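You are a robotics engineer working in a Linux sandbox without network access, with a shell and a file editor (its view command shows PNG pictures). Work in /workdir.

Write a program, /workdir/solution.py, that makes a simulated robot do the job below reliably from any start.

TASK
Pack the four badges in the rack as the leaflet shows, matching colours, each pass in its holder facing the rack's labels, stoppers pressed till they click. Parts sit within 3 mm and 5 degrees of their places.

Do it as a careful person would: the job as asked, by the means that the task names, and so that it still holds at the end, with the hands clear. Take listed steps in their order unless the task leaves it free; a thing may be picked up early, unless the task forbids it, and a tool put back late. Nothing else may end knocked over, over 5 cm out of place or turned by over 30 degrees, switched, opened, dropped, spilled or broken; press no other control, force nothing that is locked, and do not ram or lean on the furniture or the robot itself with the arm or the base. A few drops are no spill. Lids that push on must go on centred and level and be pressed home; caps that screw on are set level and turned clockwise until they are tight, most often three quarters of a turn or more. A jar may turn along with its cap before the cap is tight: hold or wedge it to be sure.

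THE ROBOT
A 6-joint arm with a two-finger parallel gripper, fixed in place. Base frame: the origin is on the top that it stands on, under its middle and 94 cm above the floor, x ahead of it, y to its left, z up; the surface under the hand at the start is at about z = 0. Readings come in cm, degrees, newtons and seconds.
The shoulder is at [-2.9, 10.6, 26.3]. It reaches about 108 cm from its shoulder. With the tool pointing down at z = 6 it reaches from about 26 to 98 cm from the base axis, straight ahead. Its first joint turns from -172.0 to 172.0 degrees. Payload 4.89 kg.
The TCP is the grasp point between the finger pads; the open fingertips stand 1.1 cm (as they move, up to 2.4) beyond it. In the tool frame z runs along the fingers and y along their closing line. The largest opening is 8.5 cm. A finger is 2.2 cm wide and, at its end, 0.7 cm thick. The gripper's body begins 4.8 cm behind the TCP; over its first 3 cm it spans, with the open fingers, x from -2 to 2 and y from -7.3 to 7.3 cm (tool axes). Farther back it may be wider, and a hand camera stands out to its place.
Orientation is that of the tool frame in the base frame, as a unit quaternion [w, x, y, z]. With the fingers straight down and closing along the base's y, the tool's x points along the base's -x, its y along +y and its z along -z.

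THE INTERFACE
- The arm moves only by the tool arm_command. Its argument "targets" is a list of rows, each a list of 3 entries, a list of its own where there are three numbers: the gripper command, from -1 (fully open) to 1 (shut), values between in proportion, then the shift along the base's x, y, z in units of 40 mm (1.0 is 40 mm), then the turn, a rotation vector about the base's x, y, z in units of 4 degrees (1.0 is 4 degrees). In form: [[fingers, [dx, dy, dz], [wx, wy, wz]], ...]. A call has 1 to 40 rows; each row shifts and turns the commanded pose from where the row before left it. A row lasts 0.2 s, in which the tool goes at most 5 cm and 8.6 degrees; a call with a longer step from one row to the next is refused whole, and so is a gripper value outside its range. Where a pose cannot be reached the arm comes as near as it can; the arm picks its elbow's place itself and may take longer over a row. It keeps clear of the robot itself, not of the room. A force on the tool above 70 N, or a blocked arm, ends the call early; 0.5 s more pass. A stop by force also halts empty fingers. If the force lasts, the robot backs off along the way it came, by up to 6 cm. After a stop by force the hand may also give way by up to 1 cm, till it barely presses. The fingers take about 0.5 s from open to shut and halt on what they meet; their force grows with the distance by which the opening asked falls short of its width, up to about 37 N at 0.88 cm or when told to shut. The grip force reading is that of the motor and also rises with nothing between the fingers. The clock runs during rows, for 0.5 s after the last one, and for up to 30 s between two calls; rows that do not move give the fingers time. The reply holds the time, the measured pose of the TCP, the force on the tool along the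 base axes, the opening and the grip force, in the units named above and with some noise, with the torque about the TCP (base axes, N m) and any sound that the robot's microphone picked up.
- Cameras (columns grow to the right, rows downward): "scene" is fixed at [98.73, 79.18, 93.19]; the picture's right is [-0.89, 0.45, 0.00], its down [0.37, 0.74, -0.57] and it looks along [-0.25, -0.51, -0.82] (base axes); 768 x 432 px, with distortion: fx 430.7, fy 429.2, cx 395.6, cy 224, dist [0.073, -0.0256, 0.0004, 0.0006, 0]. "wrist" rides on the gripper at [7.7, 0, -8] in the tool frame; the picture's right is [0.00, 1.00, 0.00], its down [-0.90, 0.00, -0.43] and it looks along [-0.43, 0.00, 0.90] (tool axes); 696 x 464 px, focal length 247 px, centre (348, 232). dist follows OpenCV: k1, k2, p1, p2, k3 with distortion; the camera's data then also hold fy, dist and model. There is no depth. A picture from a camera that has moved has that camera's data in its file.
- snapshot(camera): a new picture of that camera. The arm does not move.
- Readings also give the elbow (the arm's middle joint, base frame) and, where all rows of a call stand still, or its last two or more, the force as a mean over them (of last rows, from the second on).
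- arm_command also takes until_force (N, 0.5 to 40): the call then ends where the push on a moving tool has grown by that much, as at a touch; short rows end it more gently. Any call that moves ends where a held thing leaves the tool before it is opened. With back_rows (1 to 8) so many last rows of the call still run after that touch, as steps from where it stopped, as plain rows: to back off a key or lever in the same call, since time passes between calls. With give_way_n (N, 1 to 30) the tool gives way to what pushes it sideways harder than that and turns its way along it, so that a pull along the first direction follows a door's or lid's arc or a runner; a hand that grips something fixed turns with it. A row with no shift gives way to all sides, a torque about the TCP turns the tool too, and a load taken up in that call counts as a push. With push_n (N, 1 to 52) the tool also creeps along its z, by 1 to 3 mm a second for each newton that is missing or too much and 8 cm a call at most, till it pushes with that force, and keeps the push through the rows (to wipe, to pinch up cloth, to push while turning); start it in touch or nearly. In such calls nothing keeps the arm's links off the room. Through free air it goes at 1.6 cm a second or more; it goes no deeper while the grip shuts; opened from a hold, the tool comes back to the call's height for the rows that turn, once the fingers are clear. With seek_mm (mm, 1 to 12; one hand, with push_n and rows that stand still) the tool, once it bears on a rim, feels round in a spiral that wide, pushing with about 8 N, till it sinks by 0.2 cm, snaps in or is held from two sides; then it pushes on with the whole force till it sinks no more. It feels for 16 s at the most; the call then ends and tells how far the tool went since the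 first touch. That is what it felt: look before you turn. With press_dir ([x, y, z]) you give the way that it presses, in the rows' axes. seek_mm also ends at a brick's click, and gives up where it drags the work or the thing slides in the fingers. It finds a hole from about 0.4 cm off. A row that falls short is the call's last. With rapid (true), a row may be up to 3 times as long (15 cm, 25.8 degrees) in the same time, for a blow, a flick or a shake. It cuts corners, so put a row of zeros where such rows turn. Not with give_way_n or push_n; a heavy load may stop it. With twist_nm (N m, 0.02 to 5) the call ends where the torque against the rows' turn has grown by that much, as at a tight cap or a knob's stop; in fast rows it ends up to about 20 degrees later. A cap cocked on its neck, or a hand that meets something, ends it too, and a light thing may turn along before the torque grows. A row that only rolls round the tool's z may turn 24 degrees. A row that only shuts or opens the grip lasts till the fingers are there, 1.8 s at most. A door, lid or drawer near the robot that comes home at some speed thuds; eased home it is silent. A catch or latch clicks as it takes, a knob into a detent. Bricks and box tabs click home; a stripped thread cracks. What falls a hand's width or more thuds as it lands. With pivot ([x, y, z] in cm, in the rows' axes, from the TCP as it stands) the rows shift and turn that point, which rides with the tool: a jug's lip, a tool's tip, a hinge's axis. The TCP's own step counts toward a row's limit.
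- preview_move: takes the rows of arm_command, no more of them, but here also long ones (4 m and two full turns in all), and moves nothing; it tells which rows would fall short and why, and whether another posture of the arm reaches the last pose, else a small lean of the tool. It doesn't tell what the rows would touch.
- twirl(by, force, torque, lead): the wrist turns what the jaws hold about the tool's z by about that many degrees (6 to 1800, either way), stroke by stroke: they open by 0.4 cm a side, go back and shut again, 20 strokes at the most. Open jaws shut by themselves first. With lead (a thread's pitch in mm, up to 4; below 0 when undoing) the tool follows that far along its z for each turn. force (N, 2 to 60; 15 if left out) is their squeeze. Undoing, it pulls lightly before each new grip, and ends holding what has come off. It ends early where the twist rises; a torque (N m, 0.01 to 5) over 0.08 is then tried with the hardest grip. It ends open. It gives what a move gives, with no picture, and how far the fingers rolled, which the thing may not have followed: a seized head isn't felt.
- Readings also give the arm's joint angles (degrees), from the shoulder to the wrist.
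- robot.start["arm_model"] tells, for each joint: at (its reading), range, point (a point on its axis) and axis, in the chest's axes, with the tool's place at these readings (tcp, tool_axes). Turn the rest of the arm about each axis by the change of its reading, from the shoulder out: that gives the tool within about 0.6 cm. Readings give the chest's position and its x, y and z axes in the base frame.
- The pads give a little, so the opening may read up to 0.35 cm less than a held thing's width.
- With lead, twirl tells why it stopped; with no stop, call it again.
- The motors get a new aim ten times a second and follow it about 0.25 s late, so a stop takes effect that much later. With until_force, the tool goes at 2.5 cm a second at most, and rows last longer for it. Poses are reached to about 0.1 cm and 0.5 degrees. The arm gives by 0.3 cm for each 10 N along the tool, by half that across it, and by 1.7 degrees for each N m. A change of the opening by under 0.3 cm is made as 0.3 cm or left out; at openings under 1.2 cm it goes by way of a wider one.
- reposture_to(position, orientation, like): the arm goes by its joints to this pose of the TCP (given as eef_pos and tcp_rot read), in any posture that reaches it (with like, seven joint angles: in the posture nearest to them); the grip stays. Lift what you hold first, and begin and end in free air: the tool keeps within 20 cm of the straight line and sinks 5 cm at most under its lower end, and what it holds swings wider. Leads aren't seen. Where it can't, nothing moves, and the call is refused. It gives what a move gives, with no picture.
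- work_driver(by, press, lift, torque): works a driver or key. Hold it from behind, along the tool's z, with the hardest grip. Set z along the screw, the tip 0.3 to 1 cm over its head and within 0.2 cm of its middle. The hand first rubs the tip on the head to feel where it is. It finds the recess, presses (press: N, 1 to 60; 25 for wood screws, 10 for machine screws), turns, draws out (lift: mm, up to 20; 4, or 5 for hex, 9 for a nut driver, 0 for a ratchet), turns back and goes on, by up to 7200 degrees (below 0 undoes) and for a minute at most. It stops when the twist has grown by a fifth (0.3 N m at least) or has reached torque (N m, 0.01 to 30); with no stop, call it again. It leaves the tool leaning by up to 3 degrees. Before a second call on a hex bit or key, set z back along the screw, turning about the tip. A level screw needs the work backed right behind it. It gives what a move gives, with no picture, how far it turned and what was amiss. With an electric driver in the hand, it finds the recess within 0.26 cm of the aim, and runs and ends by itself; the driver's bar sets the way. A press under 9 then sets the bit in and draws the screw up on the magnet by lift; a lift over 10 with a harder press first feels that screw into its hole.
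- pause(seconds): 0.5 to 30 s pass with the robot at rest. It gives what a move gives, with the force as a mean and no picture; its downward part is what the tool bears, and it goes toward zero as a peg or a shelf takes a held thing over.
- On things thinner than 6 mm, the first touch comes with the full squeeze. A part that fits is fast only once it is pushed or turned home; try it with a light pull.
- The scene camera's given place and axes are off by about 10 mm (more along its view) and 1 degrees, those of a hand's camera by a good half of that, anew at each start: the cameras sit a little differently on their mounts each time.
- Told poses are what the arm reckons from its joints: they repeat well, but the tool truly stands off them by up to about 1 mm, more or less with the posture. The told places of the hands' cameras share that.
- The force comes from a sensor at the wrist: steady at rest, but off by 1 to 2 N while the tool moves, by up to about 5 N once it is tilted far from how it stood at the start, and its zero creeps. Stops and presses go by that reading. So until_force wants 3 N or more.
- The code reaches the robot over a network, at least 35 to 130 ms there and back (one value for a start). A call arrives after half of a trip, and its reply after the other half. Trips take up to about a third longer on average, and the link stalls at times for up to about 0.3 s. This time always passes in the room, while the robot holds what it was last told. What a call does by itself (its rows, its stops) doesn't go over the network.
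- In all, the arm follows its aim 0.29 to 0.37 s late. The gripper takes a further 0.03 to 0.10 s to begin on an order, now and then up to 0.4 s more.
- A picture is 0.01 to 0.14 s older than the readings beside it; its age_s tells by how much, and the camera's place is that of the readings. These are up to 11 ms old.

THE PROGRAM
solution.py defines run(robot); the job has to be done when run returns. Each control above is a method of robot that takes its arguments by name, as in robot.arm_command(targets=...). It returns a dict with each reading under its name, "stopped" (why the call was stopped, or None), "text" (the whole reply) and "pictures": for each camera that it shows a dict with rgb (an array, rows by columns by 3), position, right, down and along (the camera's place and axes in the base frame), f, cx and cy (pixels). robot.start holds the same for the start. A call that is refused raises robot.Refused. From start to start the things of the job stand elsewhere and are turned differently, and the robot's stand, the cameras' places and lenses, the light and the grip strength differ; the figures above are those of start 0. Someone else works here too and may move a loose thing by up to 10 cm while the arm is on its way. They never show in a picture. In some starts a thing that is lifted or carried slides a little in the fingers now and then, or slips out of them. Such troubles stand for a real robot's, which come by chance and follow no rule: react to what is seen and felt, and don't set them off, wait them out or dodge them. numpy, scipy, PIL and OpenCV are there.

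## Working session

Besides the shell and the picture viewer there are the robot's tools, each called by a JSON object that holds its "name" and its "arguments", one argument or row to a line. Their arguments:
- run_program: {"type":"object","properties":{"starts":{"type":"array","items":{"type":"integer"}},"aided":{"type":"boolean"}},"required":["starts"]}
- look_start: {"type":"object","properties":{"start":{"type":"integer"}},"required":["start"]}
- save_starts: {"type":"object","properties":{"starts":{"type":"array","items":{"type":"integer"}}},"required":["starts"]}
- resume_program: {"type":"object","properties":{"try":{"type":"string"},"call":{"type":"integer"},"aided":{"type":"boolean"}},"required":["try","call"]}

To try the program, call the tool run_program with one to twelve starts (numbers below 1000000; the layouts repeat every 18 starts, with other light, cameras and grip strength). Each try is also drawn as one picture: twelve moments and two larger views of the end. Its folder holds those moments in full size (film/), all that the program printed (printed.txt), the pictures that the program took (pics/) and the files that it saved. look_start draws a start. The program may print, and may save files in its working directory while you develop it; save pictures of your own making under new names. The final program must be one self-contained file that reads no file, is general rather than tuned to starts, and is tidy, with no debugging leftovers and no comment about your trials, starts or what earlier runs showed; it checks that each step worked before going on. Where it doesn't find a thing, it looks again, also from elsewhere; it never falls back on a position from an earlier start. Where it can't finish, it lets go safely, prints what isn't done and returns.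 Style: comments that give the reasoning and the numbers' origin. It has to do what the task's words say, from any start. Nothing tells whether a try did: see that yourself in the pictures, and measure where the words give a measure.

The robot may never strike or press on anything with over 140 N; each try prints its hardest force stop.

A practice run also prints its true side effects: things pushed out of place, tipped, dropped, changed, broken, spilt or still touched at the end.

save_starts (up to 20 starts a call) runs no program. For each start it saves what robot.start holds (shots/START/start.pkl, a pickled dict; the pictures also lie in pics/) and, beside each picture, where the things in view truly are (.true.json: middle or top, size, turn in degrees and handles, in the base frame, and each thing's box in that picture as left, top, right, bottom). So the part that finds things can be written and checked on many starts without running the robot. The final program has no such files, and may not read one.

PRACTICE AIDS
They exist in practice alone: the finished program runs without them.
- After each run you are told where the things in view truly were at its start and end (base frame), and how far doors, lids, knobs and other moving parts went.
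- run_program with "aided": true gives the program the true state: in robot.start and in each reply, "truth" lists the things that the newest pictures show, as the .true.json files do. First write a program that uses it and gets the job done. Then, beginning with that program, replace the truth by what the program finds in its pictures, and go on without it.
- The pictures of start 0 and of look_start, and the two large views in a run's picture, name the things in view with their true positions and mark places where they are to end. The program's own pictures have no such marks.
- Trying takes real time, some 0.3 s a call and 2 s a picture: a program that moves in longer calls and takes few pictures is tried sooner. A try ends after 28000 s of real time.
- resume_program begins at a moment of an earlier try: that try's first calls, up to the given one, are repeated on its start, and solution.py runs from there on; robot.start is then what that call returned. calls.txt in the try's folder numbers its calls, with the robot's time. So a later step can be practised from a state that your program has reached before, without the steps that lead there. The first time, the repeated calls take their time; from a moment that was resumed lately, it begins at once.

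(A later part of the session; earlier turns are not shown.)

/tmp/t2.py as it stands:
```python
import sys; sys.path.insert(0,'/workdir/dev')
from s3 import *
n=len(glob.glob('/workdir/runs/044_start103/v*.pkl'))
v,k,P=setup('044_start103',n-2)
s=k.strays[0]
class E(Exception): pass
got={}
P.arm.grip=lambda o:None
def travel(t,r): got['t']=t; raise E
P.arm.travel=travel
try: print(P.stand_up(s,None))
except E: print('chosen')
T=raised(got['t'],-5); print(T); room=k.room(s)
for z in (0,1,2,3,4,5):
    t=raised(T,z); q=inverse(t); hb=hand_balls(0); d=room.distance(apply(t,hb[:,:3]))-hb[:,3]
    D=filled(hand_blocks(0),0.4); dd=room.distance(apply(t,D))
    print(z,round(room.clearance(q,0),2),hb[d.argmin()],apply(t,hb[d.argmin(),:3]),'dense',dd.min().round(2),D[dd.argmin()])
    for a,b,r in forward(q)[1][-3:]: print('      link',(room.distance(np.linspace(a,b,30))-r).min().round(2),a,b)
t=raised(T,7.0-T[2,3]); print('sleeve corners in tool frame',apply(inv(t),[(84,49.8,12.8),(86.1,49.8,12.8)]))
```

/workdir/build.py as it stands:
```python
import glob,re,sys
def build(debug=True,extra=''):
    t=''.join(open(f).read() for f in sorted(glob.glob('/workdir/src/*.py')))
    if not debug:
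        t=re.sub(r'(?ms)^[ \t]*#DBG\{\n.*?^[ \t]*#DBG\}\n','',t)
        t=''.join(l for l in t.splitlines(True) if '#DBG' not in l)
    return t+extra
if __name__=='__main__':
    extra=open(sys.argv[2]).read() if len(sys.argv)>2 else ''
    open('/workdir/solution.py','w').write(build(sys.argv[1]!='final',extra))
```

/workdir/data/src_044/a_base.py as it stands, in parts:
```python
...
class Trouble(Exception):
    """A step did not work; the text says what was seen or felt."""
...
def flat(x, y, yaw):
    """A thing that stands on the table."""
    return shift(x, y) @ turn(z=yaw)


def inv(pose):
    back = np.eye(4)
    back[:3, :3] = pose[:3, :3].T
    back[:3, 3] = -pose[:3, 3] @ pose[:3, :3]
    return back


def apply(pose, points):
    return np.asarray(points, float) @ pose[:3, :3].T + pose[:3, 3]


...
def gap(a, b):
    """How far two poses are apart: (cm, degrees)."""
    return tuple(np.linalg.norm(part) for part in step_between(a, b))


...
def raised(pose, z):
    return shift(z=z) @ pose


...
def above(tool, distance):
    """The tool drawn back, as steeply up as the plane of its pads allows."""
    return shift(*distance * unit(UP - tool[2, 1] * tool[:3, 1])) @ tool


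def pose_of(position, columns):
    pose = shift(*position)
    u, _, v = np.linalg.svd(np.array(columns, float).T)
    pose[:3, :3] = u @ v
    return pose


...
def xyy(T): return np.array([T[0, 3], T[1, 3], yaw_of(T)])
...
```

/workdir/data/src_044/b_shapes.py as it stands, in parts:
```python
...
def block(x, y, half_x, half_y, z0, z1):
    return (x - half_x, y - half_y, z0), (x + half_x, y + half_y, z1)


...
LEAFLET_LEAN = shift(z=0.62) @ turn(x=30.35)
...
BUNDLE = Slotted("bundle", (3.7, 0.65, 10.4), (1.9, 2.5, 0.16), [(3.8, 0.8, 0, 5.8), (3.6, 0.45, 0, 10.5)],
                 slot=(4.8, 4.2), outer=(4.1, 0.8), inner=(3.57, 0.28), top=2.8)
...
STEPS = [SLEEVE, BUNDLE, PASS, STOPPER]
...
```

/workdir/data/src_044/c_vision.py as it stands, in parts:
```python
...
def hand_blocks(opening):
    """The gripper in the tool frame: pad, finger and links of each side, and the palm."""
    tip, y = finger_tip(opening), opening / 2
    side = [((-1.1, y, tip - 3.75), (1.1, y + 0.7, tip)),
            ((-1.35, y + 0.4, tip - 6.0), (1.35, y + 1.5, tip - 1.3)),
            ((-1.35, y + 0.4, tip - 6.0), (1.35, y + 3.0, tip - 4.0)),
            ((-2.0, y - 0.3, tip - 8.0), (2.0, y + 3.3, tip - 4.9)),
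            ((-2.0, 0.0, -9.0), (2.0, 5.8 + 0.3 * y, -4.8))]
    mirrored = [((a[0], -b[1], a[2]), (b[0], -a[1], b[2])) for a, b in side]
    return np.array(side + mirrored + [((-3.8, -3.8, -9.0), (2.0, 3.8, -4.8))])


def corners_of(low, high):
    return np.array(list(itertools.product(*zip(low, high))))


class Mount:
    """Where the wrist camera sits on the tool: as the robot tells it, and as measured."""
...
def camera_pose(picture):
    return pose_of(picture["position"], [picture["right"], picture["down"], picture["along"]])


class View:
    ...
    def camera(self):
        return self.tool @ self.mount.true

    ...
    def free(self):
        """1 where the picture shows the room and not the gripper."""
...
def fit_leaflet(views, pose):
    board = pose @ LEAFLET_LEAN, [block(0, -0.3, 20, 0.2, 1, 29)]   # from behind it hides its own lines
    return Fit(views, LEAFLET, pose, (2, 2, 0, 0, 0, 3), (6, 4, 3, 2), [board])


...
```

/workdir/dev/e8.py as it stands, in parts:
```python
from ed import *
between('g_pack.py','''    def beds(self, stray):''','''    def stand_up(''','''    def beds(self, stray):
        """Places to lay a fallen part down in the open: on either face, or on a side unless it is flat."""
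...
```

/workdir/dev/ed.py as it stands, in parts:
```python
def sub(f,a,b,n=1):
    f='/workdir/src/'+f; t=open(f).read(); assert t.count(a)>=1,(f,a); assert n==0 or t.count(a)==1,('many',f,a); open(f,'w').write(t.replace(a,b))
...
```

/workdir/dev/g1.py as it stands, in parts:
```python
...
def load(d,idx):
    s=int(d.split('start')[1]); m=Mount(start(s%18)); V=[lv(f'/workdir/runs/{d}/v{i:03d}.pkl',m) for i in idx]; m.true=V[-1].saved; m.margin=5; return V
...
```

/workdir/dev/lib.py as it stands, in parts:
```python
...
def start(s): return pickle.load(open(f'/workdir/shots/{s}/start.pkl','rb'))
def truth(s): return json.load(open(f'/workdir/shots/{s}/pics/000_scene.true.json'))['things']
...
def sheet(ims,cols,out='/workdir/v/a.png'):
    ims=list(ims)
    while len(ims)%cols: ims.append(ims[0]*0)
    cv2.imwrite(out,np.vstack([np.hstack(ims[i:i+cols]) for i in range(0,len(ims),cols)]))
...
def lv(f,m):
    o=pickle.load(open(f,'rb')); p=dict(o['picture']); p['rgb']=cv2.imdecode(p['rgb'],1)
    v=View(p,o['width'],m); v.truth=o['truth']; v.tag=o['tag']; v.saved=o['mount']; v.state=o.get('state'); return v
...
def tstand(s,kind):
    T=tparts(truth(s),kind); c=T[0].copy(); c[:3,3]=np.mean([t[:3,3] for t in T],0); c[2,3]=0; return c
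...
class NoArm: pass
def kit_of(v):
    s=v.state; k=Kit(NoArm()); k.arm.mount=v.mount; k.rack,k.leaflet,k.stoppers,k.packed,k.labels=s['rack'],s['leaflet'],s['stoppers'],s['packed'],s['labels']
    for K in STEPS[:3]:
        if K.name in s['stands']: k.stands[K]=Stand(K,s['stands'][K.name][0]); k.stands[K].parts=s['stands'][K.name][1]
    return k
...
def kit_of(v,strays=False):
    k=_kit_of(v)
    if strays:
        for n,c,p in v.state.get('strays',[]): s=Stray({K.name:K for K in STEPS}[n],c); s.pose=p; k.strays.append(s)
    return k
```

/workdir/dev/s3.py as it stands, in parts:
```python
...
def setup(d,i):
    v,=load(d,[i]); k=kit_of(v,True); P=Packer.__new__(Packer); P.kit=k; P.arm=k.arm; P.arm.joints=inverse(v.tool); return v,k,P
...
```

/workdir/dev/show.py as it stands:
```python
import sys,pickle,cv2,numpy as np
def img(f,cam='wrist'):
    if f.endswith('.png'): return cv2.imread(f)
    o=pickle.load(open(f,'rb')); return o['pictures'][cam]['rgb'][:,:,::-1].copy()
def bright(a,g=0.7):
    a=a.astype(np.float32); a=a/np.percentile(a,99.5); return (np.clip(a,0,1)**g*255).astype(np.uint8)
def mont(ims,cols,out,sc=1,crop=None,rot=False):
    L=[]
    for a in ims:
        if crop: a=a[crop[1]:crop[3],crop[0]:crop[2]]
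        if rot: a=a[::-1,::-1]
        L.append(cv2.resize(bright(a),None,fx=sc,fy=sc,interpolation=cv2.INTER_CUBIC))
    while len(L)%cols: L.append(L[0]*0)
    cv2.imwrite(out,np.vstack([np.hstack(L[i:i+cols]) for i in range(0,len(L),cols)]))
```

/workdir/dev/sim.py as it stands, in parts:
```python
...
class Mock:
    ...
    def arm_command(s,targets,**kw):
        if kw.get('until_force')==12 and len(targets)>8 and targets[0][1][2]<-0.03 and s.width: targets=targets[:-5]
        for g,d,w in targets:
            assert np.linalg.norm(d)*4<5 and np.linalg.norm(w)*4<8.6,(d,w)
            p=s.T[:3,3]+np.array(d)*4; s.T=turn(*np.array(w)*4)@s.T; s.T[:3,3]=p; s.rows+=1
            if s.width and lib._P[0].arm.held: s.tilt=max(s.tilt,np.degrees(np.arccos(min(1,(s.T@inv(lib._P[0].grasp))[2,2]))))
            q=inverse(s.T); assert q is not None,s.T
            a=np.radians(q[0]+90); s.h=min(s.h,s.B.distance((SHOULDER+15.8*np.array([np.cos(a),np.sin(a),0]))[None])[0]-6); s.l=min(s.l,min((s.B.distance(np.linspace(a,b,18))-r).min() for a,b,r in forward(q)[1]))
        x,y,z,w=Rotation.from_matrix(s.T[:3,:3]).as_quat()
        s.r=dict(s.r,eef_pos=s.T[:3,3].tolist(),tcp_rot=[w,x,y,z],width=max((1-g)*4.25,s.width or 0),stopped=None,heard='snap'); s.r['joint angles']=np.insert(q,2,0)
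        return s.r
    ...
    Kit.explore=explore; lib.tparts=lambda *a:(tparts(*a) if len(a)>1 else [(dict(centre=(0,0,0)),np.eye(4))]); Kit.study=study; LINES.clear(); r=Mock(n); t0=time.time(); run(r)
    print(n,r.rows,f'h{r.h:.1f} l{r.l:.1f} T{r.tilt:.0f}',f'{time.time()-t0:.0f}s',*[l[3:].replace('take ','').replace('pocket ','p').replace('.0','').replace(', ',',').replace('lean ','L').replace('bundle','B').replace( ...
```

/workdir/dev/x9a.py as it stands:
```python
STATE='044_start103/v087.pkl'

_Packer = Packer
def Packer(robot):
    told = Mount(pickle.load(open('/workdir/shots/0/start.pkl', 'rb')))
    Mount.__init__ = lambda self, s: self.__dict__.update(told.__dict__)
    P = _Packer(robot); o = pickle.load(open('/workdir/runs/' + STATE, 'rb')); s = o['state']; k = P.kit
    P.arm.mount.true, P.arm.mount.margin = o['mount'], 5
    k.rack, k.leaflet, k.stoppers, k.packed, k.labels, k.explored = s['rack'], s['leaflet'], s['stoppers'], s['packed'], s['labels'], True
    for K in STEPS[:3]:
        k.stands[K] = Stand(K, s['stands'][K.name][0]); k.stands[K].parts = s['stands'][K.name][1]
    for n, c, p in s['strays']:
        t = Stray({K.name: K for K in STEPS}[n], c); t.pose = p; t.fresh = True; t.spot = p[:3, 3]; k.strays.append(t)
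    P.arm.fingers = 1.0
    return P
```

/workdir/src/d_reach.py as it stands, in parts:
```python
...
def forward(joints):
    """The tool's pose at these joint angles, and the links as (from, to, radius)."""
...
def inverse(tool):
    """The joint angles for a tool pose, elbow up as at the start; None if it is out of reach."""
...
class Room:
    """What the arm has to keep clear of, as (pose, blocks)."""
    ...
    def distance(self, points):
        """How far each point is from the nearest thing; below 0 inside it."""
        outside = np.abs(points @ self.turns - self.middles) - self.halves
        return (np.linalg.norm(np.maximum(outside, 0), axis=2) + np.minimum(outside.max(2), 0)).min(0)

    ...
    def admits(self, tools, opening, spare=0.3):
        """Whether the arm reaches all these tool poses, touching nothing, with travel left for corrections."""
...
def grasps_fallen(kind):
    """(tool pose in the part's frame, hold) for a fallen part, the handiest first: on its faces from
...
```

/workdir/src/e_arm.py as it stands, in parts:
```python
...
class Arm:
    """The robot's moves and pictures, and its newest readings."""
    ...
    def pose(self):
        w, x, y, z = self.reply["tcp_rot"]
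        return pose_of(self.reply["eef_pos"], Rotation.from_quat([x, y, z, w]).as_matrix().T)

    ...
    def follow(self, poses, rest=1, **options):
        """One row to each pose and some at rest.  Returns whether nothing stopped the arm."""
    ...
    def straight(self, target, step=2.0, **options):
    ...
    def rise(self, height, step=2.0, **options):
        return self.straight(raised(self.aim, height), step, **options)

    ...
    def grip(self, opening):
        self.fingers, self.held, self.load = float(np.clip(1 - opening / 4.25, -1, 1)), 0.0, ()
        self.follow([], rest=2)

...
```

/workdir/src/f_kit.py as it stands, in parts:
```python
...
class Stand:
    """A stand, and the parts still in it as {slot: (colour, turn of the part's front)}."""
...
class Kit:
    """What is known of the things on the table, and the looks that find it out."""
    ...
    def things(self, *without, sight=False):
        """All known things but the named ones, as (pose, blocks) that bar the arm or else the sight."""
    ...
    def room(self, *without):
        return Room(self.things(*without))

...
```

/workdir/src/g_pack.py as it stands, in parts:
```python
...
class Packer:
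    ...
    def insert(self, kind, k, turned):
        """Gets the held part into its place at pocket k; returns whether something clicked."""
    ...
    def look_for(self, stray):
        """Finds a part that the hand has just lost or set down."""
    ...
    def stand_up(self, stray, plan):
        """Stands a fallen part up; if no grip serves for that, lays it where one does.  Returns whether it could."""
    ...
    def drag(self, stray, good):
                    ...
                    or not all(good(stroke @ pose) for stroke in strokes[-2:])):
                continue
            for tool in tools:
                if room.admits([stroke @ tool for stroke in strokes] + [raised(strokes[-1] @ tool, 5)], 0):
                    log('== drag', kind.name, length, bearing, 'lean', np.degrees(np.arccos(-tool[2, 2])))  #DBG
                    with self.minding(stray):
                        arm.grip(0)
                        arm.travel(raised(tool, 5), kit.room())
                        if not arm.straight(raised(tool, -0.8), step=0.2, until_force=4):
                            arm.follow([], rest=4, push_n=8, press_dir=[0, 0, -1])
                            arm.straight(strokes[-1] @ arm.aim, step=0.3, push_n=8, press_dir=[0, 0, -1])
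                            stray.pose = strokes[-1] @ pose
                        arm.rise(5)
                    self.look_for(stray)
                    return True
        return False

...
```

```bash
cd /workdir/dev && grep -n "hand_blocks" ../src/*.py; python - <<'E'
from ed import *
sub('c_vision.py','''    """The gripper in the tool frame: pad, finger and links of each side, and the palm."""''','''    """The gripper in the tool frame: pad, finger, links and palm of each side, and a box opposite the camera."""''')
sub('c_vision.py','''[((-3.8, -3.8, -9.0), (2.0, 3.8, -4.8))])''','''[((-5.4, -1.8, -11.9), (-2.0, 1.8, -8.2))])''')
E
cat > t4.py <<'E'
from lib import *
import lib
m=Mount(start(0)); v=lv('/workdir/runs/044_start103/v050.pkl',m); m.true=v.saved; m.margin=5
new=hand_blocks
for o in (0,2,4.5,8.5):
    v.opening=o; v._free=None; lib.hand_blocks=new; a=v.free.copy()
    v._free=None; lib.hand_blocks=lambda o:np.vstack([new(o)[:-1],[((-3.8,-3.8,-9),(2,3.8,-4.8))]]); b=v.free.copy(); print(o,a.sum(),b.sum())
E
python t4.py; (python sim.py 0 1 2 3 4 5 6 7 8 > /tmp/s1.txt 2>&1 & python sim.py 9 10 11 12 13 14 15 16 17 > /tmp/s2.txt 2>&1; wait); cat /tmp/s1.txt /tmp/s2.txt | grep -v "^All four" | cut -c1-330
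```

```text
../src/c_vision.py:9:def hand_blocks(opening):
../src/c_vision.py:71:            for low, high in hand_blocks(self.opening):
../src/d_reach.py:63:    points = filled(hand_blocks(opening), 2.2)
0 265584 265560
2 257105 257094
4.5 253274 253223
8.5 260974 260891
0|2629|h14.4 l8.3 T0|4s
1|2769|h16.9 l1.6 T3|6s|study B 1|slide B [-1,-4,-60] (-4.8,-4.2) L15|slide B [-3,3,60] (-4.8,-4.2) L15
2|2748|h4.3 l2.6 T3|4s|study S 1|slide S [-1,-2,45] (-5.3,-3.8) L0|slide S [2,1,-45] (-5.3,-3.8) L0
3|2948|h0.5 l-0.2 T14|5s|drag stopper [83,-67,1] L40|drag stopper [83,-67,1] L40|drag stopper [83,-66,1] L40|drag stopper [82,-66,1] L40|drag stopper [82,-66,1] L40|fetch stopper [82,-65,1] to [63,-36,91] [-3,1,-30] L40
4|2678|h44.6 l11.9 T1|3s
5|2823|h18.6 l3.0 T14|11s|rolls 4 35 4 17|study B 1|slide B [1,-2,-60] (4.8,-4.2) L15|slide B [-2,0,60] (4.8,-4.2) L10
6|2643|h7.0 l3.7 T0|3s
7|2839|h14.2 l0.2 T13|4s|slide S [-1,-2,15] (-5.3,-3.8) L0|slide S [1,2,-15] (-5.3,-3.8) L0|fetch stopper [98,42,-130] to [77,26,-40] [3,0,-165] L35
8|2650|h15.1 l4.5 T0|3s
9|2783|h3.5 l1.6 T2|8s|study B 1|slide B [-3,-12,-45] (4.8,-4.2) L20|slide B [-6,10,45] (4.8,-4.2) L20
10|2648|h3.9 l5.1 T1|3s
11|2676|h15.4 l6.6 T1|3s
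12|2632|h7.9 l8.4 T1|3s
13|2728|h17.1 l2.1 T19|4s|study B 1|slide B [5,-4,-30] (4.8,-4.2) L0|slide B [-6,1,30] (4.8,-4.2) L0
14|2712|h4.5 l0.5 T23|4s|fetch stopper [102,20,-11] to [67,22,124] [-3,-1,30] L35
15|2668|h3.2 l4.4 T0|3s
16|2715|h14.7 l6.3 T1|4s|study B 1|slide B [3,-3,-15] (4.8,-4.2) L0|slide B [-3,2,15] (4.8,-4.2) L0
17|2799|h15.7 l2.4 T0|4s|study B 1|slide B [0,-2,-30] (4.8,-4.2) L0|slide B [-1,1,30] (4.8,-4.2) L0
```

```bash
cd /workdir/dev && python - <<'E'
from ed import *
sub('g_pack.py','''                        if not arm.straight(raised(tool, -0.8), step=0.2, until_force=4):
                            arm.follow([], rest=4, push_n=8, press_dir=[0, 0, -1])
                            arm.straight(strokes[-1] @ arm.aim, step=0.3, push_n=8, press_dir=[0, 0, -1])
                            stray.pose = strokes[-1] @ pose
                        arm.rise(5)
                    self.look_for(stray)
''','''                        arm.straight(raised(tool, -0.8), step=0.2, until_force=4)
                        if gap(arm.pose, tool)[0] > 0.6:
                            raise Trouble(f"the fingertips did not come down on the {kind.name}")
                        arm.follow([], rest=4, push_n=8, press_dir=[0, 0, -1])
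                        arm.straight(strokes[-1] @ arm.aim, step=0.3, push_n=8, press_dir=[0, 0, -1])
                    stray.pose = strokes[-1] @ pose
                    self.look_for(stray)
''')
E
python /tmp/t2.py | head -8; tail -2 /tmp/log.txt;  cd ..; python build.py dbg dev/x9a.py
```

```text
chosen
[[ 0.18  0.92  0.35 85.78]
 [ 0.88 -0.31  0.35 59.07]
 [ 0.43  0.25 -0.87  4.  ]
 [ 0.    0.    0.    1.  ]]
0 0.63 [ -5.4    1.8  -10.05   0.4 ] [82.93 50.19 10.81] dense 0.95 [-5.4   1.8  -9.31]
      link 6.59 [75.94 33.44 20.15] [69.38 46.6  20.15]
      link 6.67 [67.81 45.81 19.19] [77.23 50.51 24.96]
! picks 0
== drag bundle 3 100 lean 30.0
```

{"name": "resume_program", "arguments": {
  "try": "044_start103",
  "call": 273,
  "aided": true
}}

```text
start 103: the program ran to its end; ended at 1017 s after 85 calls; force stops 0; side effects: none; picture: runs/050_start103/film.png
truly, at the start (base frame, cm): clear badge sleeve middle [70.5, -12.7, 6.8], turned 74.0 degrees; orange lanyard bundle middle [74.7, 60.3, 6.2], turned 82.0 degrees; visitor pass middle [77.0, 40.5, 5.3], turned 72.0 degrees; clear badge sleeve middle [73.4, -2.5, 6.8], turned 74.0 degrees; black lanyard bundle middle [83.1, 59.1, 6.2], turned 82.0 degrees; staff pass middle [71.3, 42.3, 5.3], turned 72.0 degrees; clear badge sleeve middle [63.2, -10.7, 6.8], turned 74.0 degrees; blue lanyard bundle middle [76.1, 69.8, 6.2], turned 82.0 degrees; contractor pass middle [74.7, 33.3, 5.3], turned 72.0 degrees; clear badge sleeve middle [66.1, -0.5, 6.8], turned 74.0 degrees; green lanyard bundle middle [84.4, 68.6, 6.2], turned 82.0 degrees; press pass middle [69.3, 35.0, 5.3], turned 72.0 degrees; sleeve stopper middle [59.2, 39.7, 0.9], turned 4.0 degrees; sleeve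 stopper middle [94.6, -5.3, 0.9], turned -93.0 degrees; sleeve stopper middle [72.7, 20.3, 0.9], turned 13.0 degrees; sleeve stopper middle [60.1, 10.9, 0.9], turned -90.0 degrees
truly, at the end (base frame, cm): clear badge sleeve middle [85.1, 24.8, 7.0], turned 90.0 degrees; orange lanyard bundle middle [85.2, 14.5, 6.7], turned 90.0 degrees; visitor pass middle [77.0, 40.5, 5.3], turned 72.0 degrees; clear badge sleeve middle [85.1, 45.6, 7.0], turned 90.0 degrees; black lanyard bundle middle [87.3, 59.4, 0.6], turned 106.0 degrees; staff pass middle [71.3, 42.3, 5.3], turned 72.0 degrees; clear badge sleeve middle [85.1, 35.2, 7.0], turned 90.0 degrees; blue lanyard bundle middle [85.0, 35.3, 6.7], turned 90.0 degrees; contractor pass middle [74.7, 33.3, 5.3], turned 72.0 degrees; clear badge sleeve middle [85.1, 14.4, 7.0], turned 90.0 degrees; green lanyard bundle middle [85.0, 45.7, 6.7], turned 90.0 degrees; press pass middle [69.3, 35.0, 5.3], turned 72.0 degrees; sleeve stopper middle [59.2, 39.7, 0.9], turned 4.0 degrees; sleeve stopper middle [94.6, -5.3, 0.9], turned -93.0 degrees; sleeve stopper middle [72.7, 20.3, 0.9], turned 13.0 degrees; sleeve stopper middle [60.1, 10.9, 0.9], turned -90.0 degrees
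Stopped: a bundle has fallen where it can't be found or gripped
Not done: badge 1 of 4 lacks its pass, stopper
Not done: badge 2 of 4 lacks its bundle, pass, stopper
Not done: badge 3 of 4 lacks its pass, stopper
Not done: badge 4 of 4 lacks its pass, stopper
```

```bash
cd /workdir && grep -E "^==|^!|TRUE" runs/050_start103/log.txt | grep -v "tracked 0" | cut -c1-150 | head -40; grep -A12 -m1 "== drag" runs/050_start103/log.txt | grep -v lag| cut -c1-200
```

```text
! picks 0
== drag bundle 3 100 lean 30.0
! lost [85.74, 61.52, 5.78] []
! tracked 4 0.8 [87.16, 59.35, 0.84] z [0.96, 0.29, 0.03] y [0.03, 0.0, -1.0]
TRUE tracked black lanyard bundle off [-0.01, 0.25, 0.14] yaw -0.8 tilt 90 [0.0, 1.3]
! tracked 7 0.78 [87.17, 59.34, 0.82] z [0.96, 0.29, 0.02] y [0.02, -0.01, -1.0]
TRUE tracked black lanyard bundle off [-0.02, 0.22, 0.14] yaw -0.6 tilt 90 [0.0, 1.3]
TRUE tracked black lanyard bundle off [-0.02, 0.22, 0.14] yaw -0.6 tilt 90 [0.0, 1.3]
! picks 5
! onward 6 86
! tracked 4 0.83 [87.16, 59.34, 0.84] z [0.96, 0.28, 0.02] y [0.02, -0.02, -1.0]
TRUE tracked black lanyard bundle off [-0.02, 0.24, 0.15] yaw -0.5 tilt 90 [0.0, 1.3]
! tracked 7 0.78 [87.17, 59.35, 0.85] z [0.96, 0.29, 0.01] y [0.02, -0.02, -1.0]
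TRUE tracked black lanyard bundle off [-0.02, 0.25, 0.14] yaw -0.6 tilt 90 [0.0, 1.3]
TRUE tracked black lanyard bundle off [-0.02, 0.25, 0.14] yaw -0.6 tilt 90 [0.0, 1.3]
! picks 5
! onward 6 86
! tracked 4 0.83 [87.18, 59.34, 0.8] z [0.96, 0.28, 0.02] y [0.02, -0.02, -1.0]
TRUE tracked black lanyard bundle off [-0.03, 0.2, 0.13] yaw -0.4 tilt 90 [0.0, 1.3]
! tracked 7 0.79 [87.18, 59.36, 1.02] z [0.96, 0.28, 0.01] y [-0.01, 0.01, 1.0]
TRUE tracked black lanyard bundle off [0.01, -0.42, 0.12] yaw 179.5 tilt 90 [0.0, 1.3]
TRUE tracked black lanyard bundle off [0.01, -0.42, 0.12] yaw 179.5 tilt 90 [0.0, 1.3]
! picks 5
! onward 6 86
! truth [('black lanyar', [87.3, 59.4, 0.6], 90)]
== drag bundle 3 100 lean 30.0
  cmd 2  735.2 [84.56, 50.94, 29.97] F [-0.6, 1.5, 1.1] [-0.36, -0.04, 0.01] w 0.0 28.7  
  cmd 37  743.5 [85.75, 59.08, 9.04] F [-0.7, 2.5, 1.0] [-0.42, -0.02, -0.14] w 0.0 28.3  
  cmd 31 {'until_force': 4} 750.1 [85.77, 59.06, 3.84] F [-1.0, 1.6, 2.7] [-0.37, -0.02, -0.11] w 0.0 28.1 stopped in row 30: touch 
  cmd 4 {'push_n': 8, 'press_dir': [0, 0, -1]} 751.6 [85.78, 59.07, 3.83] F [-2.6, 0.9, 8.0] [-0.38, -0.01, -0.12] w 0.0 29.5  
  cmd 11 {'push_n': 8, 'press_dir': [0, 0, -1]} 755.1 [85.74, 61.52, 5.78] F [-0.2, 1.2, 0.9] [-0.23, 0.05, -0.04] w 0.0 28.8 stopped in row 11: the arm was blocked (upper arm on something outside); t
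! lost [85.74, 61.52, 5.78] []
  cmd 6  757.0 [85.78, 61.52, 13.76] F [-1.1, 2.1, 0.4] [-0.33, -0.1, -0.15] w 0.0 28.8  
  cmd 43  767.0 [70.59, 68.92, 27.0] F [0.3, 1.2, 0.1] [-0.19, 0.08, -0.04] w 0.0 29.3  
```

```bash
cd /workdir/dev && cat > /tmp/t2.py <<'E'
import sys; sys.path.insert(0,'/workdir/dev')
from s3 import *
v,k,P=setup('044_start103',87)
s=k.strays[0]
class E(Exception): pass
got={}
P.arm.grip=lambda o:None
def travel(t,r): got['t']=t; raise E
P.arm.travel=travel
try: print(P.stand_up(s,None))
except E: print('chosen')
T=raised(got['t'],-5); room=k.room(s)
B=k.leaflet@LEAFLET_LEAN
for p in ([85.78,59.07,3.83],[85.4,61,3.83],[85.3,62,3.83]):
    t=T.copy(); t[:3,3]=p; q=inverse(t); print(q)
    for a,b,r in forward(q)[1][:3]:
        L=np.linspace(a,b,60); d=room.distance(L)-r; print('   link',d.min().round(2),L[d.argmin()],d.argmin(),'in board frame',apply(inv(B),L[d.argmin()]))
print(xyy(k.leaflet)); 
n=len(glob.glob('/workdir/runs/050_start103/v*.pkl'))
v,k,P=setup('050_start103',n-2); s=k.strays[0]; room=k.room(s)
def serves(pose, grasp, hold):
    tool = pose @ grasp
    return room.admits([tool, above(tool, 2), above(tool, 4.5), raised(tool, 9)], hold.opening, 0.05)
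grips=list(grasps_fallen(BUNDLE)); picks=[g for g in grips if serves(s.pose,*g)]
for g,h in picks: print(g[:3,3],np.degrees(np.arccos(-g[2,2])).round(),h.width)
beds=list(P.beds(s)); print(len(beds),{tuple(b[:2,3].round(-1)) for b in beds})
E
python /tmp/t2.py; grep -l "blocked" ../runs/0[2-4]*/log.txt; grep -h "leaflet" ../runs/044_start103/log.txt | head
```

```text
chosen
[ 26.52  77.54  35.72 141.97  80.88 133.86]
   link 4.4 [35.08 29.93 35.  ] 56 in board frame [-10.53   2.28  38.51]
   link 3.24 [37.42 29.98 35.47] 49 in board frame [-10.6    4.53  37.73]
   link 6.52 [75.36 34.61 19.98] 59 in board frame [-15.61  29.4    5.23]
[ 27.77  79.48  31.6  139.96  81.48 134.96]
   link 3.17 [35.92 31.35 33.93] 58 in board frame [-11.95   2.44  37.17]
   link 1.84 [37.42 30.01 34.06] 45 in board frame [-10.63   3.82  36.51]
   link 5.58 [42.97 19.47 34.06] 0 in board frame [-0.14  8.7  33.66]
[ 28.38  80.83  28.74 138.52  81.78 135.5 ]
   link 2.25 [36.36 32.08 33.07] 59 in board frame [-12.69   2.38  36.21]
   link 0.85 [37.46 30.04 33.07] 43 in board frame [-10.66   3.35  35.64]
   link 4.76 [42.92 19.94 33.07] 0 in board frame [-0.62  8.15 32.84]
[ 52.47  19.23 -90.58]
[-0.   -1.42  3.55] 120.0 7.0
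[-0.   -1.42  3.55] 120.0 7.0
[-0.   -1.37  1.1 ] 110.0 7.0
[-0.   -1.37  1.1 ] 110.0 7.0
[-0.   -1.42  0.84] 120.0 7.0
0 set()
../runs/029_start3/log.txt
../runs/032_start32/log.txt
../runs/045_start103/log.txt
leaflet [52.41, 19.31, -90.74] [0.29, 0.23, 0.29, 0.23, 0.28, 0.56, 0.38, 0.16, 0.15, 0.21]
```

```bash
cd /workdir/dev && cat > t4.py <<'E'
from s3 import *
V=load('044_start103',range(60,88)); k=kit_of(V[-1]); f=fit_leaflet(V,k.leaflet); print(xyy(k.leaflet),xyy(f.pose),f.support)
C=pickle.load(open('/workdir/dev/cal2.pkl','rb')); LF={int(d.split('start')[1])%18:p for d,p in pickle.load(open('/workdir/data/leaflets.pkl','rb')).items() if 'start47' not in d}
ims=[]
for n in range(18):
    k=Kit(NoArm()); k.rack=C[n][1]; k.leaflet=LF[n]; k.stoppers=[flat(*xyy(p)) for p in tparts_(truth(n),'stopper')] if 0 else [flat(*t['centre'][:2],t['yaw']) for t in truth(n) if 'stopper' in t['name']]
    for K in STEPS[:3]: k.stands[K]=Stand(K,tstand(n,K.name))
    corners=np.vstack([apply(pose, corners_of(*b)) for pose, blocks in k.things("board") for b in blocks]+[np.zeros((1,3))])[:,:2]
    o=start(n)['pictures']['scene']; im=bright(o['rgb'][:,:,::-1]).copy(); cam=camera_pose(o)
    for r,col in ((0,(0,255,0)),(7,(0,0,255))):
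        P=np.vstack([corners+r*np.array([np.cos(a),np.sin(a)]) for a in np.arange(0,6.28,.4)]); H=cv2.convexHull(P.astype(np.float32))[:,0]
        H=np.vstack([np.linspace(a,b,10) for a,b in zip(H,np.roll(H,-1,0))])
        c=apply(inv(cam),np.c_[H,np.zeros(len(H))]); q=cv2.projectPoints(c,np.zeros(3),np.zeros(3),np.array([[o['f'],0,o['cx']],[0,o.get('fy',o['f']),o['cy']],[0,0,1]]),np.array(o.get('dist',[0]*5),float))[0]
        cv2.polylines(im,[q.astype(np.int32)],True,col,2)
    ims.append(cv2.resize(im,(480,270),interpolation=cv2.INTER_AREA))
sheet(ims,4)
E
python t4.py
```

```text
[ 52.47  19.23 -90.58] [ 52.39  19.17 -90.69] 0.713509153521232
```

View /workdir/v/a.png

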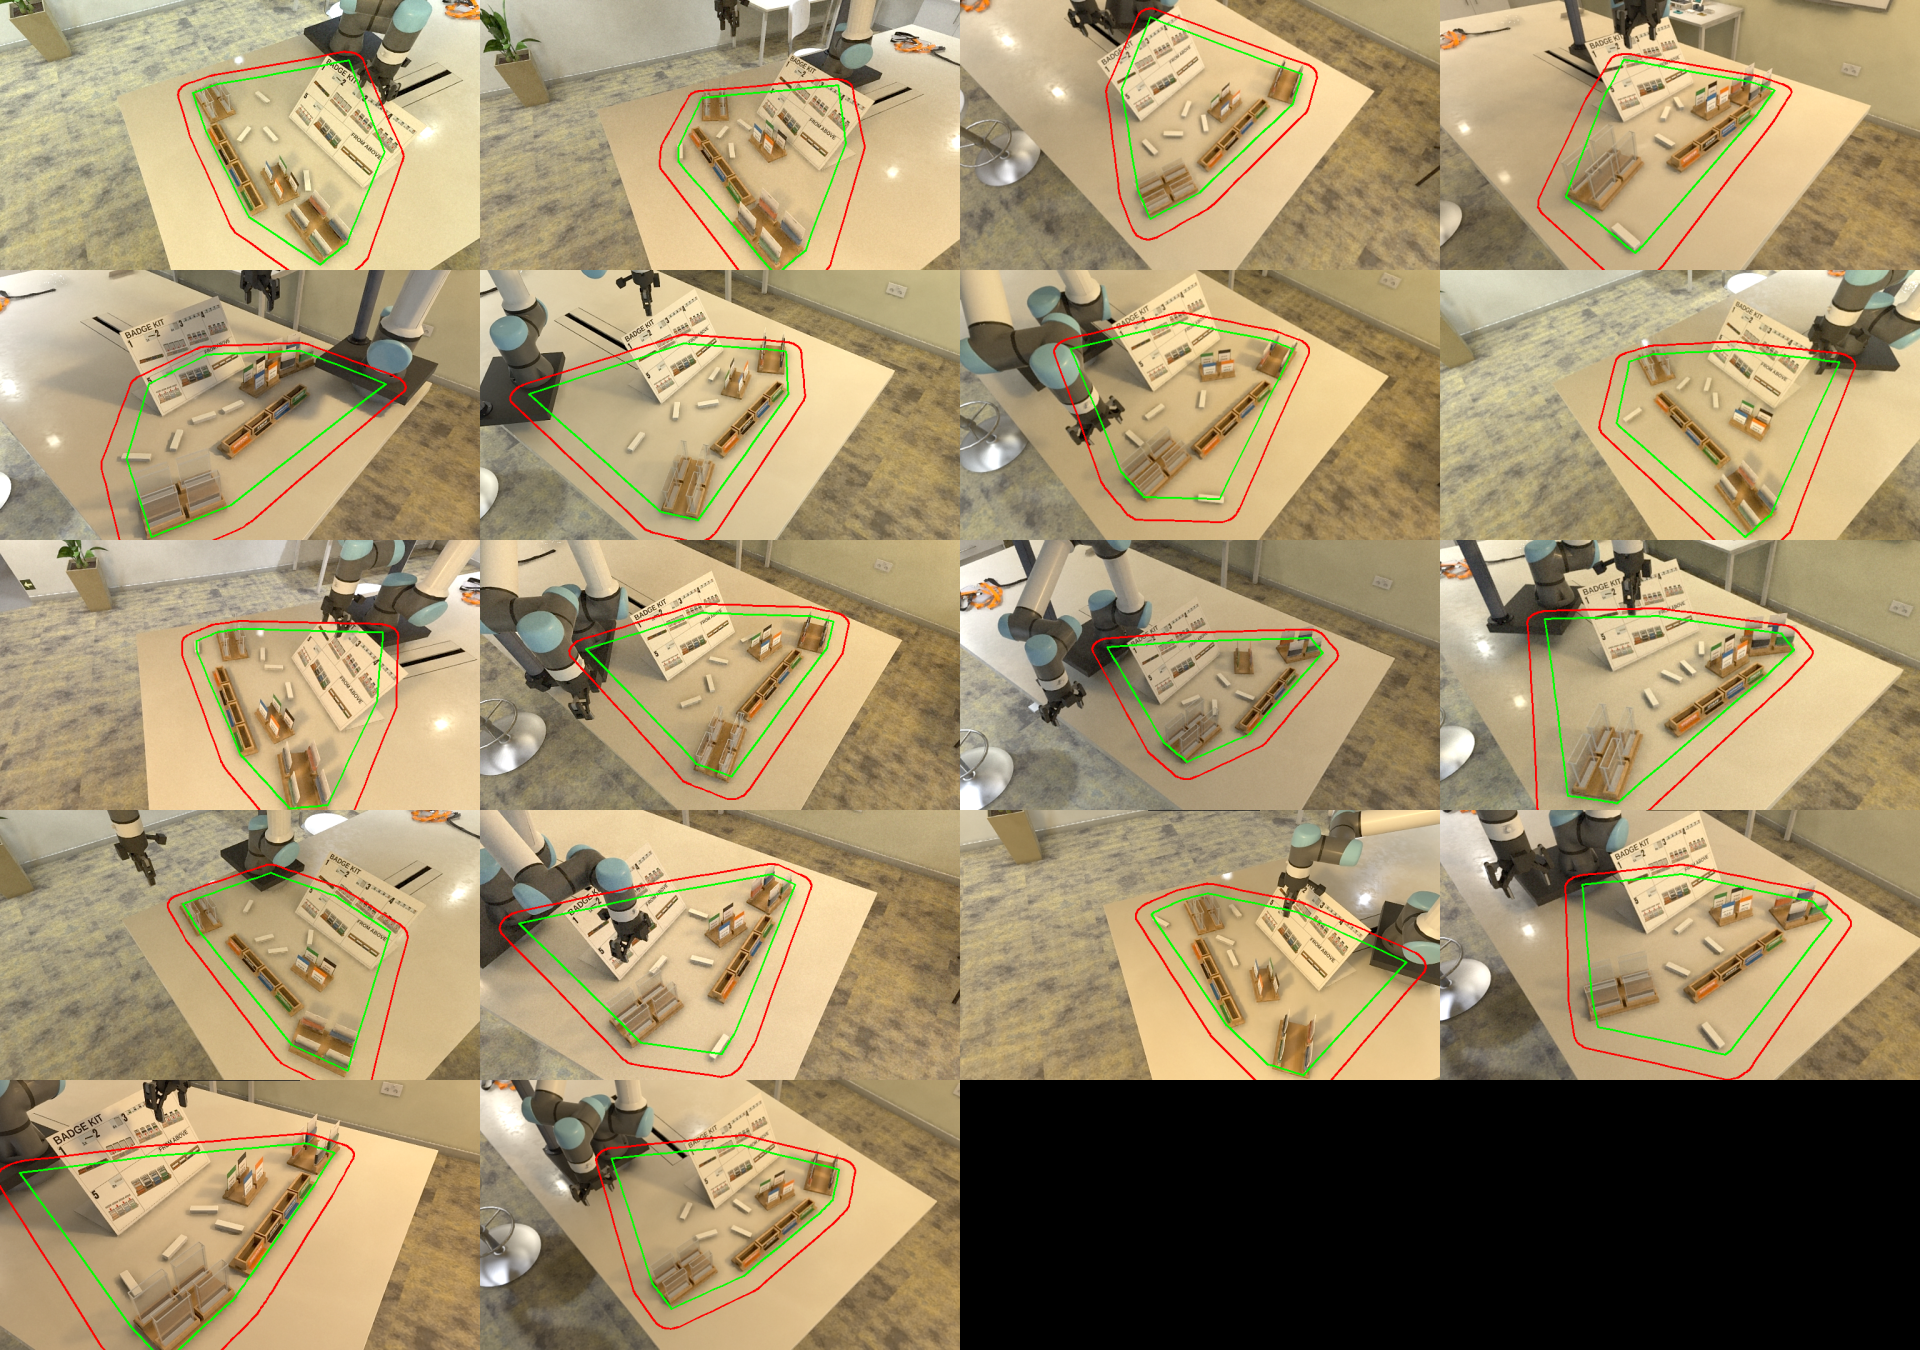

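```bash
cd /workdir && grep -B3 -h "blocked" runs/029_start3/log.txt runs/032_start32/log.txt runs/045_start103/log.txt runs/050_start103/log.txt | grep -v lag | cut -c1-330; grep -h -i "blocked" runs/050_start103/log.txt | cut -c150-600
```

```text
  cmd 3  43.8 [77.73, -79.01, 22.14] F [0.5, 4.7, 3.4] [-0.1, 0.27, -0.3] w 8.51 0.1  
  cmd 3  44.7 [77.78, -79.09, 22.45] F [0.7, 4.6, 3.0] [-0.11, 0.27, -0.34] w 8.51 0.1 stopped in row 2: the arm was blocked (upper arm on something outside); the commanded pose is now the measured one 
  cmd 9  46.6 [77.72, -78.98, 31.0] F [1.3, 4.5, 3.0] [-0.1, 0.33, -0.39] w 8.51 0.1 stopped in row 6: the arm was blocked (upper arm on something outside); the commanded pose is now the measured one 
--
TRUE to take sleeve stopper off [-0.06, 0.07, 0.05] yaw -0.3 tilt 0 [0.0, 1.7]
  cmd 2  765.6 [74.73, 0.23, 7.43] F [0.4, -0.3, -0.1] [0.05, 0.07, 0.01] w 3.96 0.0  
  cmd 14 {'until_force': 5} 767.6 [75.2, 0.61, 8.82] F [0.9, -0.7, -0.4] [0.11, 0.12, 0.01] w 3.96 0.1 stopped in row 3: the arm was blocked (forearm on something outside); the commanded pose is now the measured one 
--
TRUE to take sleeve stopper off [-0.09, 0.06, 0.05] yaw -0.3 tilt 0 [0.0, 1.7]
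  cmd 2  780.0 [74.63, 0.24, 7.41] F [0.2, -0.4, 0.2] [0.04, 0.05, 0.01] w 3.96 0.2  
  cmd 14 {'until_force': 5} 782.2 [75.22, 0.68, 8.65] F [0.0, -0.4, -0.3] [0.08, 0.01, 0.0] w 3.96 0.0 stopped in row 4: the arm was blocked (forearm on something outside); the commanded pose is now the measured one 
--
TRUE to take sleeve stopper off [-0.08, 0.07, 0.05] yaw -0.3 tilt 0 [0.0, 1.7]
  cmd 2  794.3 [74.62, 0.29, 7.37] F [1.0, -0.4, 0.9] [0.06, 0.16, 0.01] w 3.96 0.0  
  cmd 14 {'until_force': 5} 796.5 [75.29, 0.95, 8.35] F [0.0, 0.1, 0.0] [-0.01, -0.01, 0.0] w 3.96 0.1 stopped in row 5: the arm was blocked (forearm on something outside); the commanded pose is now the measured one 
--
  cmd 18 {'until_force': 5} 742.2 [85.23, 57.32, 3.82] F [-1.1, 0.2, 1.1] [0.0, -0.14, -0.02] w 0.0 29.4 stopped in row 14: touch 
  cmd 6 {'until_force': 15} 744.1 [85.21, 58.6, 4.15] F [-0.6, 0.2, 0.2] [-0.05, -0.08, -0.05] w 0.0 28.5  
  cmd 6 {'until_force': 15} 746.8 [84.79, 59.94, 6.35] F [-1.4, 0.8, -0.2] [-0.09, -0.17, -0.1] w 0.0 28.8 stopped in row 6: the arm was blocked (upper arm on something outside); the commanded pose is now the measured one 
--
  cmd 31 {'until_force': 4} 750.1 [85.77, 59.06, 3.84] F [-1.0, 1.6, 2.7] [-0.37, -0.02, -0.11] w 0.0 28.1 stopped in row 30: touch 
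  cmd 4 {'push_n': 8, 'press_dir': [0, 0, -1]} 751.6 [85.78, 59.07, 3.83] F [-2.6, 0.9, 8.0] [-0.38, -0.01, -0.12] w 0.0 29.5  
  cmd 11 {'push_n': 8, 'press_dir': [0, 0, -1]} 755.1 [85.74, 61.52, 5.78] F [-0.2, 1.2, 0.9] [-0.23, 0.05, -0.04] w 0.0 28.8 stopped in row 11: the arm was blocked (upper arm on something outside); the commanded pose is now the measured one 
arm was blocked (upper arm on something outside); the commanded pose is now the measured one 
```

```bash
cd /workdir && cat > dev/x8.py <<'E'

def run(robot):
    Mount.__init__ = lambda self, s: None
    arm = Arm(robot)
    arm.grip(0)
    B = flat(52.4, 19.2, -90.6) @ LEAFLET_LEAN
    room = Room([(flat(84.94, 30, -90), [block(0, 0, 20, 1.1, 0, 12.8)]), (B, [block(0, -0.25, 21.8, 0.25, 0, 29.9)])])
    board = Room([(B, [block(0, -0.25, 21.8, 0.25, 0, 29.9)])])
    T = pose_of((85.8, 59.07, 9), [(0.18, 0.88, 0.43), (0.92, -0.31, 0.25), (0.35, 0.35, -0.87)])
    arm.travel(T, room)
    for y, z in ((59, 5), (60, 5), (61, 5), (61.5, 5), (62, 5), (62.5, 5), (63, 5), (63.5, 5), (64, 5)):
        T[1:3, 3] = y, z
        ok = arm.straight(T, step=0.3)
        q = inverse(arm.pose)
        print(ok, arm.pose[:3, 3], arm.joints, (arm.joints - q).round(1), np.round(arm.reply['elbow'] - forward(q)[1][2][0], 1), [round(float((board.distance(np.linspace(a, b, 40)) - r).min()), 1) for a, b, r in forward(arm.joints)[1][:2]])
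        if not ok: break
E
python build.py dbg dev/x8.py
```

```text
(no output)
```

{"name": "resume_program", "arguments": {
  "try": "044_start103",
  "call": 273,
  "aided": true
}}

```text
start 103: the program ran to its end; ended at 754 s after 8 calls; force stops 0; side effects: pack leaflet is still touched; picture: runs/051_start103/film.png
truly, at the start (base frame, cm): clear badge sleeve middle [70.5, -12.7, 6.8], turned 74.0 degrees; orange lanyard bundle middle [74.7, 60.3, 6.2], turned 82.0 degrees; visitor pass middle [77.0, 40.5, 5.3], turned 72.0 degrees; clear badge sleeve middle [73.4, -2.5, 6.8], turned 74.0 degrees; black lanyard bundle middle [83.1, 59.1, 6.2], turned 82.0 degrees; staff pass middle [71.3, 42.3, 5.3], turned 72.0 degrees; clear badge sleeve middle [63.2, -10.7, 6.8], turned 74.0 degrees; blue lanyard bundle middle [76.1, 69.8, 6.2], turned 82.0 degrees; contractor pass middle [74.7, 33.3, 5.3], turned 72.0 degrees; clear badge sleeve middle [66.1, -0.5, 6.8], turned 74.0 degrees; green lanyard bundle middle [84.4, 68.6, 6.2], turned 82.0 degrees; press pass middle [69.3, 35.0, 5.3], turned 72.0 degrees; sleeve stopper middle [59.2, 39.7, 0.9], turned 4.0 degrees; sleeve stopper middle [94.6, -5.3, 0.9], turned -93.0 degrees; sleeve stopper middle [72.7, 20.3, 0.9], turned 13.0 degrees; sleeve stopper middle [60.1, 10.9, 0.9], turned -90.0 degrees
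truly, at the end (base frame, cm): clear badge sleeve middle [85.1, 24.8, 7.0], turned 90.0 degrees; orange lanyard bundle middle [85.2, 14.5, 6.7], turned 90.0 degrees; visitor pass middle [77.0, 40.5, 5.3], turned 72.0 degrees; clear badge sleeve middle [85.1, 45.6, 7.0], turned 90.0 degrees; black lanyard bundle middle [87.4, 57.6, 0.6], turned 106.0 degrees; staff pass middle [71.3, 42.3, 5.3], turned 72.0 degrees; clear badge sleeve middle [85.1, 35.2, 7.0], turned 90.0 degrees; blue lanyard bundle middle [85.0, 35.3, 6.7], turned 90.0 degrees; contractor pass middle [74.7, 33.3, 5.3], turned 72.0 degrees; clear badge sleeve middle [85.1, 14.4, 7.0], turned 90.0 degrees; green lanyard bundle middle [85.0, 45.7, 6.7], turned 90.0 degrees; press pass middle [69.3, 35.0, 5.3], turned 72.0 degrees; sleeve stopper middle [59.2, 39.7, 0.9], turned 4.0 degrees; sleeve stopper middle [94.6, -5.3, 0.9], turned -93.0 degrees; sleeve stopper middle [72.7, 20.3, 0.9], turned 13.0 degrees; sleeve stopper middle [60.1, 10.9, 0.9], turned -90.0 degrees
True [85.79 59.01  5.06] [ 26.6  76.5  35.9 140.9  81.2 133.9] [0.1 0.  0.  0.1 0.  0.1] [-0.4  0.6 -0. ] [5.1, 4.0]
True [85.78 60.02  5.  ] [ 27.2  77.8  33.1 139.5  81.5 134.4] [ 0.1 -0.1  0.   0.1  0.1  0. ] [-0.4  0.6  0.1] [4.3, 3.1]
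True [85.89 60.92  5.25] [ 27.7  79.1  30.1 137.9  81.8 134.9] [ 0. -0.  0. -0.  0. -0.] [-0.4  0.6 -0. ] [3.4, 2.1]
True [85.93 61.43  5.44] [ 27.8  79.7  28.8 137.5  81.5 135.4] [-0.1 -0.   0.1  0.  -0.1  0. ] [-0.3  0.6 -0. ] [3.0, 1.7]
True [85.95 61.88  5.61] [ 28.1  80.5  27.1 136.8  81.6 135.7] [ 0.   0.2 -0.2  0.   0.   0. ] [-0.4  0.7 -0.2] [2.5, 1.1]
False [86.12 62.02  7.71] [ 28.2  78.8  27.6 136.4  81.8 135.8] [ 0.   0.  -0.1  0.   0.1  0. ] [-0.4  0.6  0. ] [3.7, 2.3]
```

```bash
cd /workdir/dev && sed -e "s/s.l=min(s.l,min((s.B.distance(np.linspace(a,b,18))-r).min() for a,b,r in forward(q)\[1\]))/s.l=min(s.l,99); s.ll=np.minimum(getattr(s,'ll',99),[(s.B.distance(np.linspace(a,b,18))-r).min() for a,b,r in forward(q)[1]])/; s/f'h{r.h:.1f} l{r.l:.1f}/r.ll.round(1),f'h{r.h:.1f}/" sim.py > sim2.py; (python sim2.py 1 2 3 5 7 > /tmp/s1.txt 2>&1 & python sim2.py 9 13 14 17 15 > /tmp/s2.txt 2>&1; wait); cat /tmp/s1.txt /tmp/s2.txt | grep -v "^All four" | cut -c1-70; python - <<'E'
import cv2,glob
from show import bright
f=sorted(glob.glob('/workdir/runs/051_start103/film/*.png'))[-1]; im=cv2.imread(f); print(im.shape)
cv2.imwrite('/workdir/v/a.png',cv2.resize(bright(im)[0:300,100:600],None,fx=2.5,fy=2.5,interpolation=cv2.INTER_CUBIC))
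E
```

```text
1|2769|[ 3.3  1.6  4.6  8.9  8.2 11.7]|h16.9 T3|5s|study B 1|slide B [
2|2748|[ 2.6  9.   4.8  4.  10.8 11.9]|h4.3 T3|6s|study S 1|slide S [-
3|2948|[-0.2  5.2  2.   1.2  7.1  8.7]|h0.5 T14|7s|drag stopper [83,-6
5|2823|[4.7 3.  6.4 8.4 6.9 8.7]|h18.6 T14|13s|rolls 4 35 4 17|study B
7|2839|[ 0.2  2.   3.4  5.5 12.  13.3]|h14.2 T13|6s|slide S [-1,-2,15]
9|2783|[ 1.6  3.8 12.3  8.3  6.7  9.2]|h3.5 T2|7s|study B 1|slide B [-
13|2728|[4.3 2.1 4.7 7.1 5.7 9.2]|h17.1 T19|6s|study B 1|slide B [5,-4
14|2712|[0.5 8.9 1.6 2.6 8.1 9.8]|h4.5 T23|5s|fetch stopper [102,20,-1
17|2799|[11.2  8.9  9.3  2.4  2.4  4.4]|h15.7 T0|6s|study B 1|slide B 
15|2668|[ 4.4 11.9  6.4  6.3  5.1  8.6]|h3.2 T0|3s
(400, 640, 3)
```

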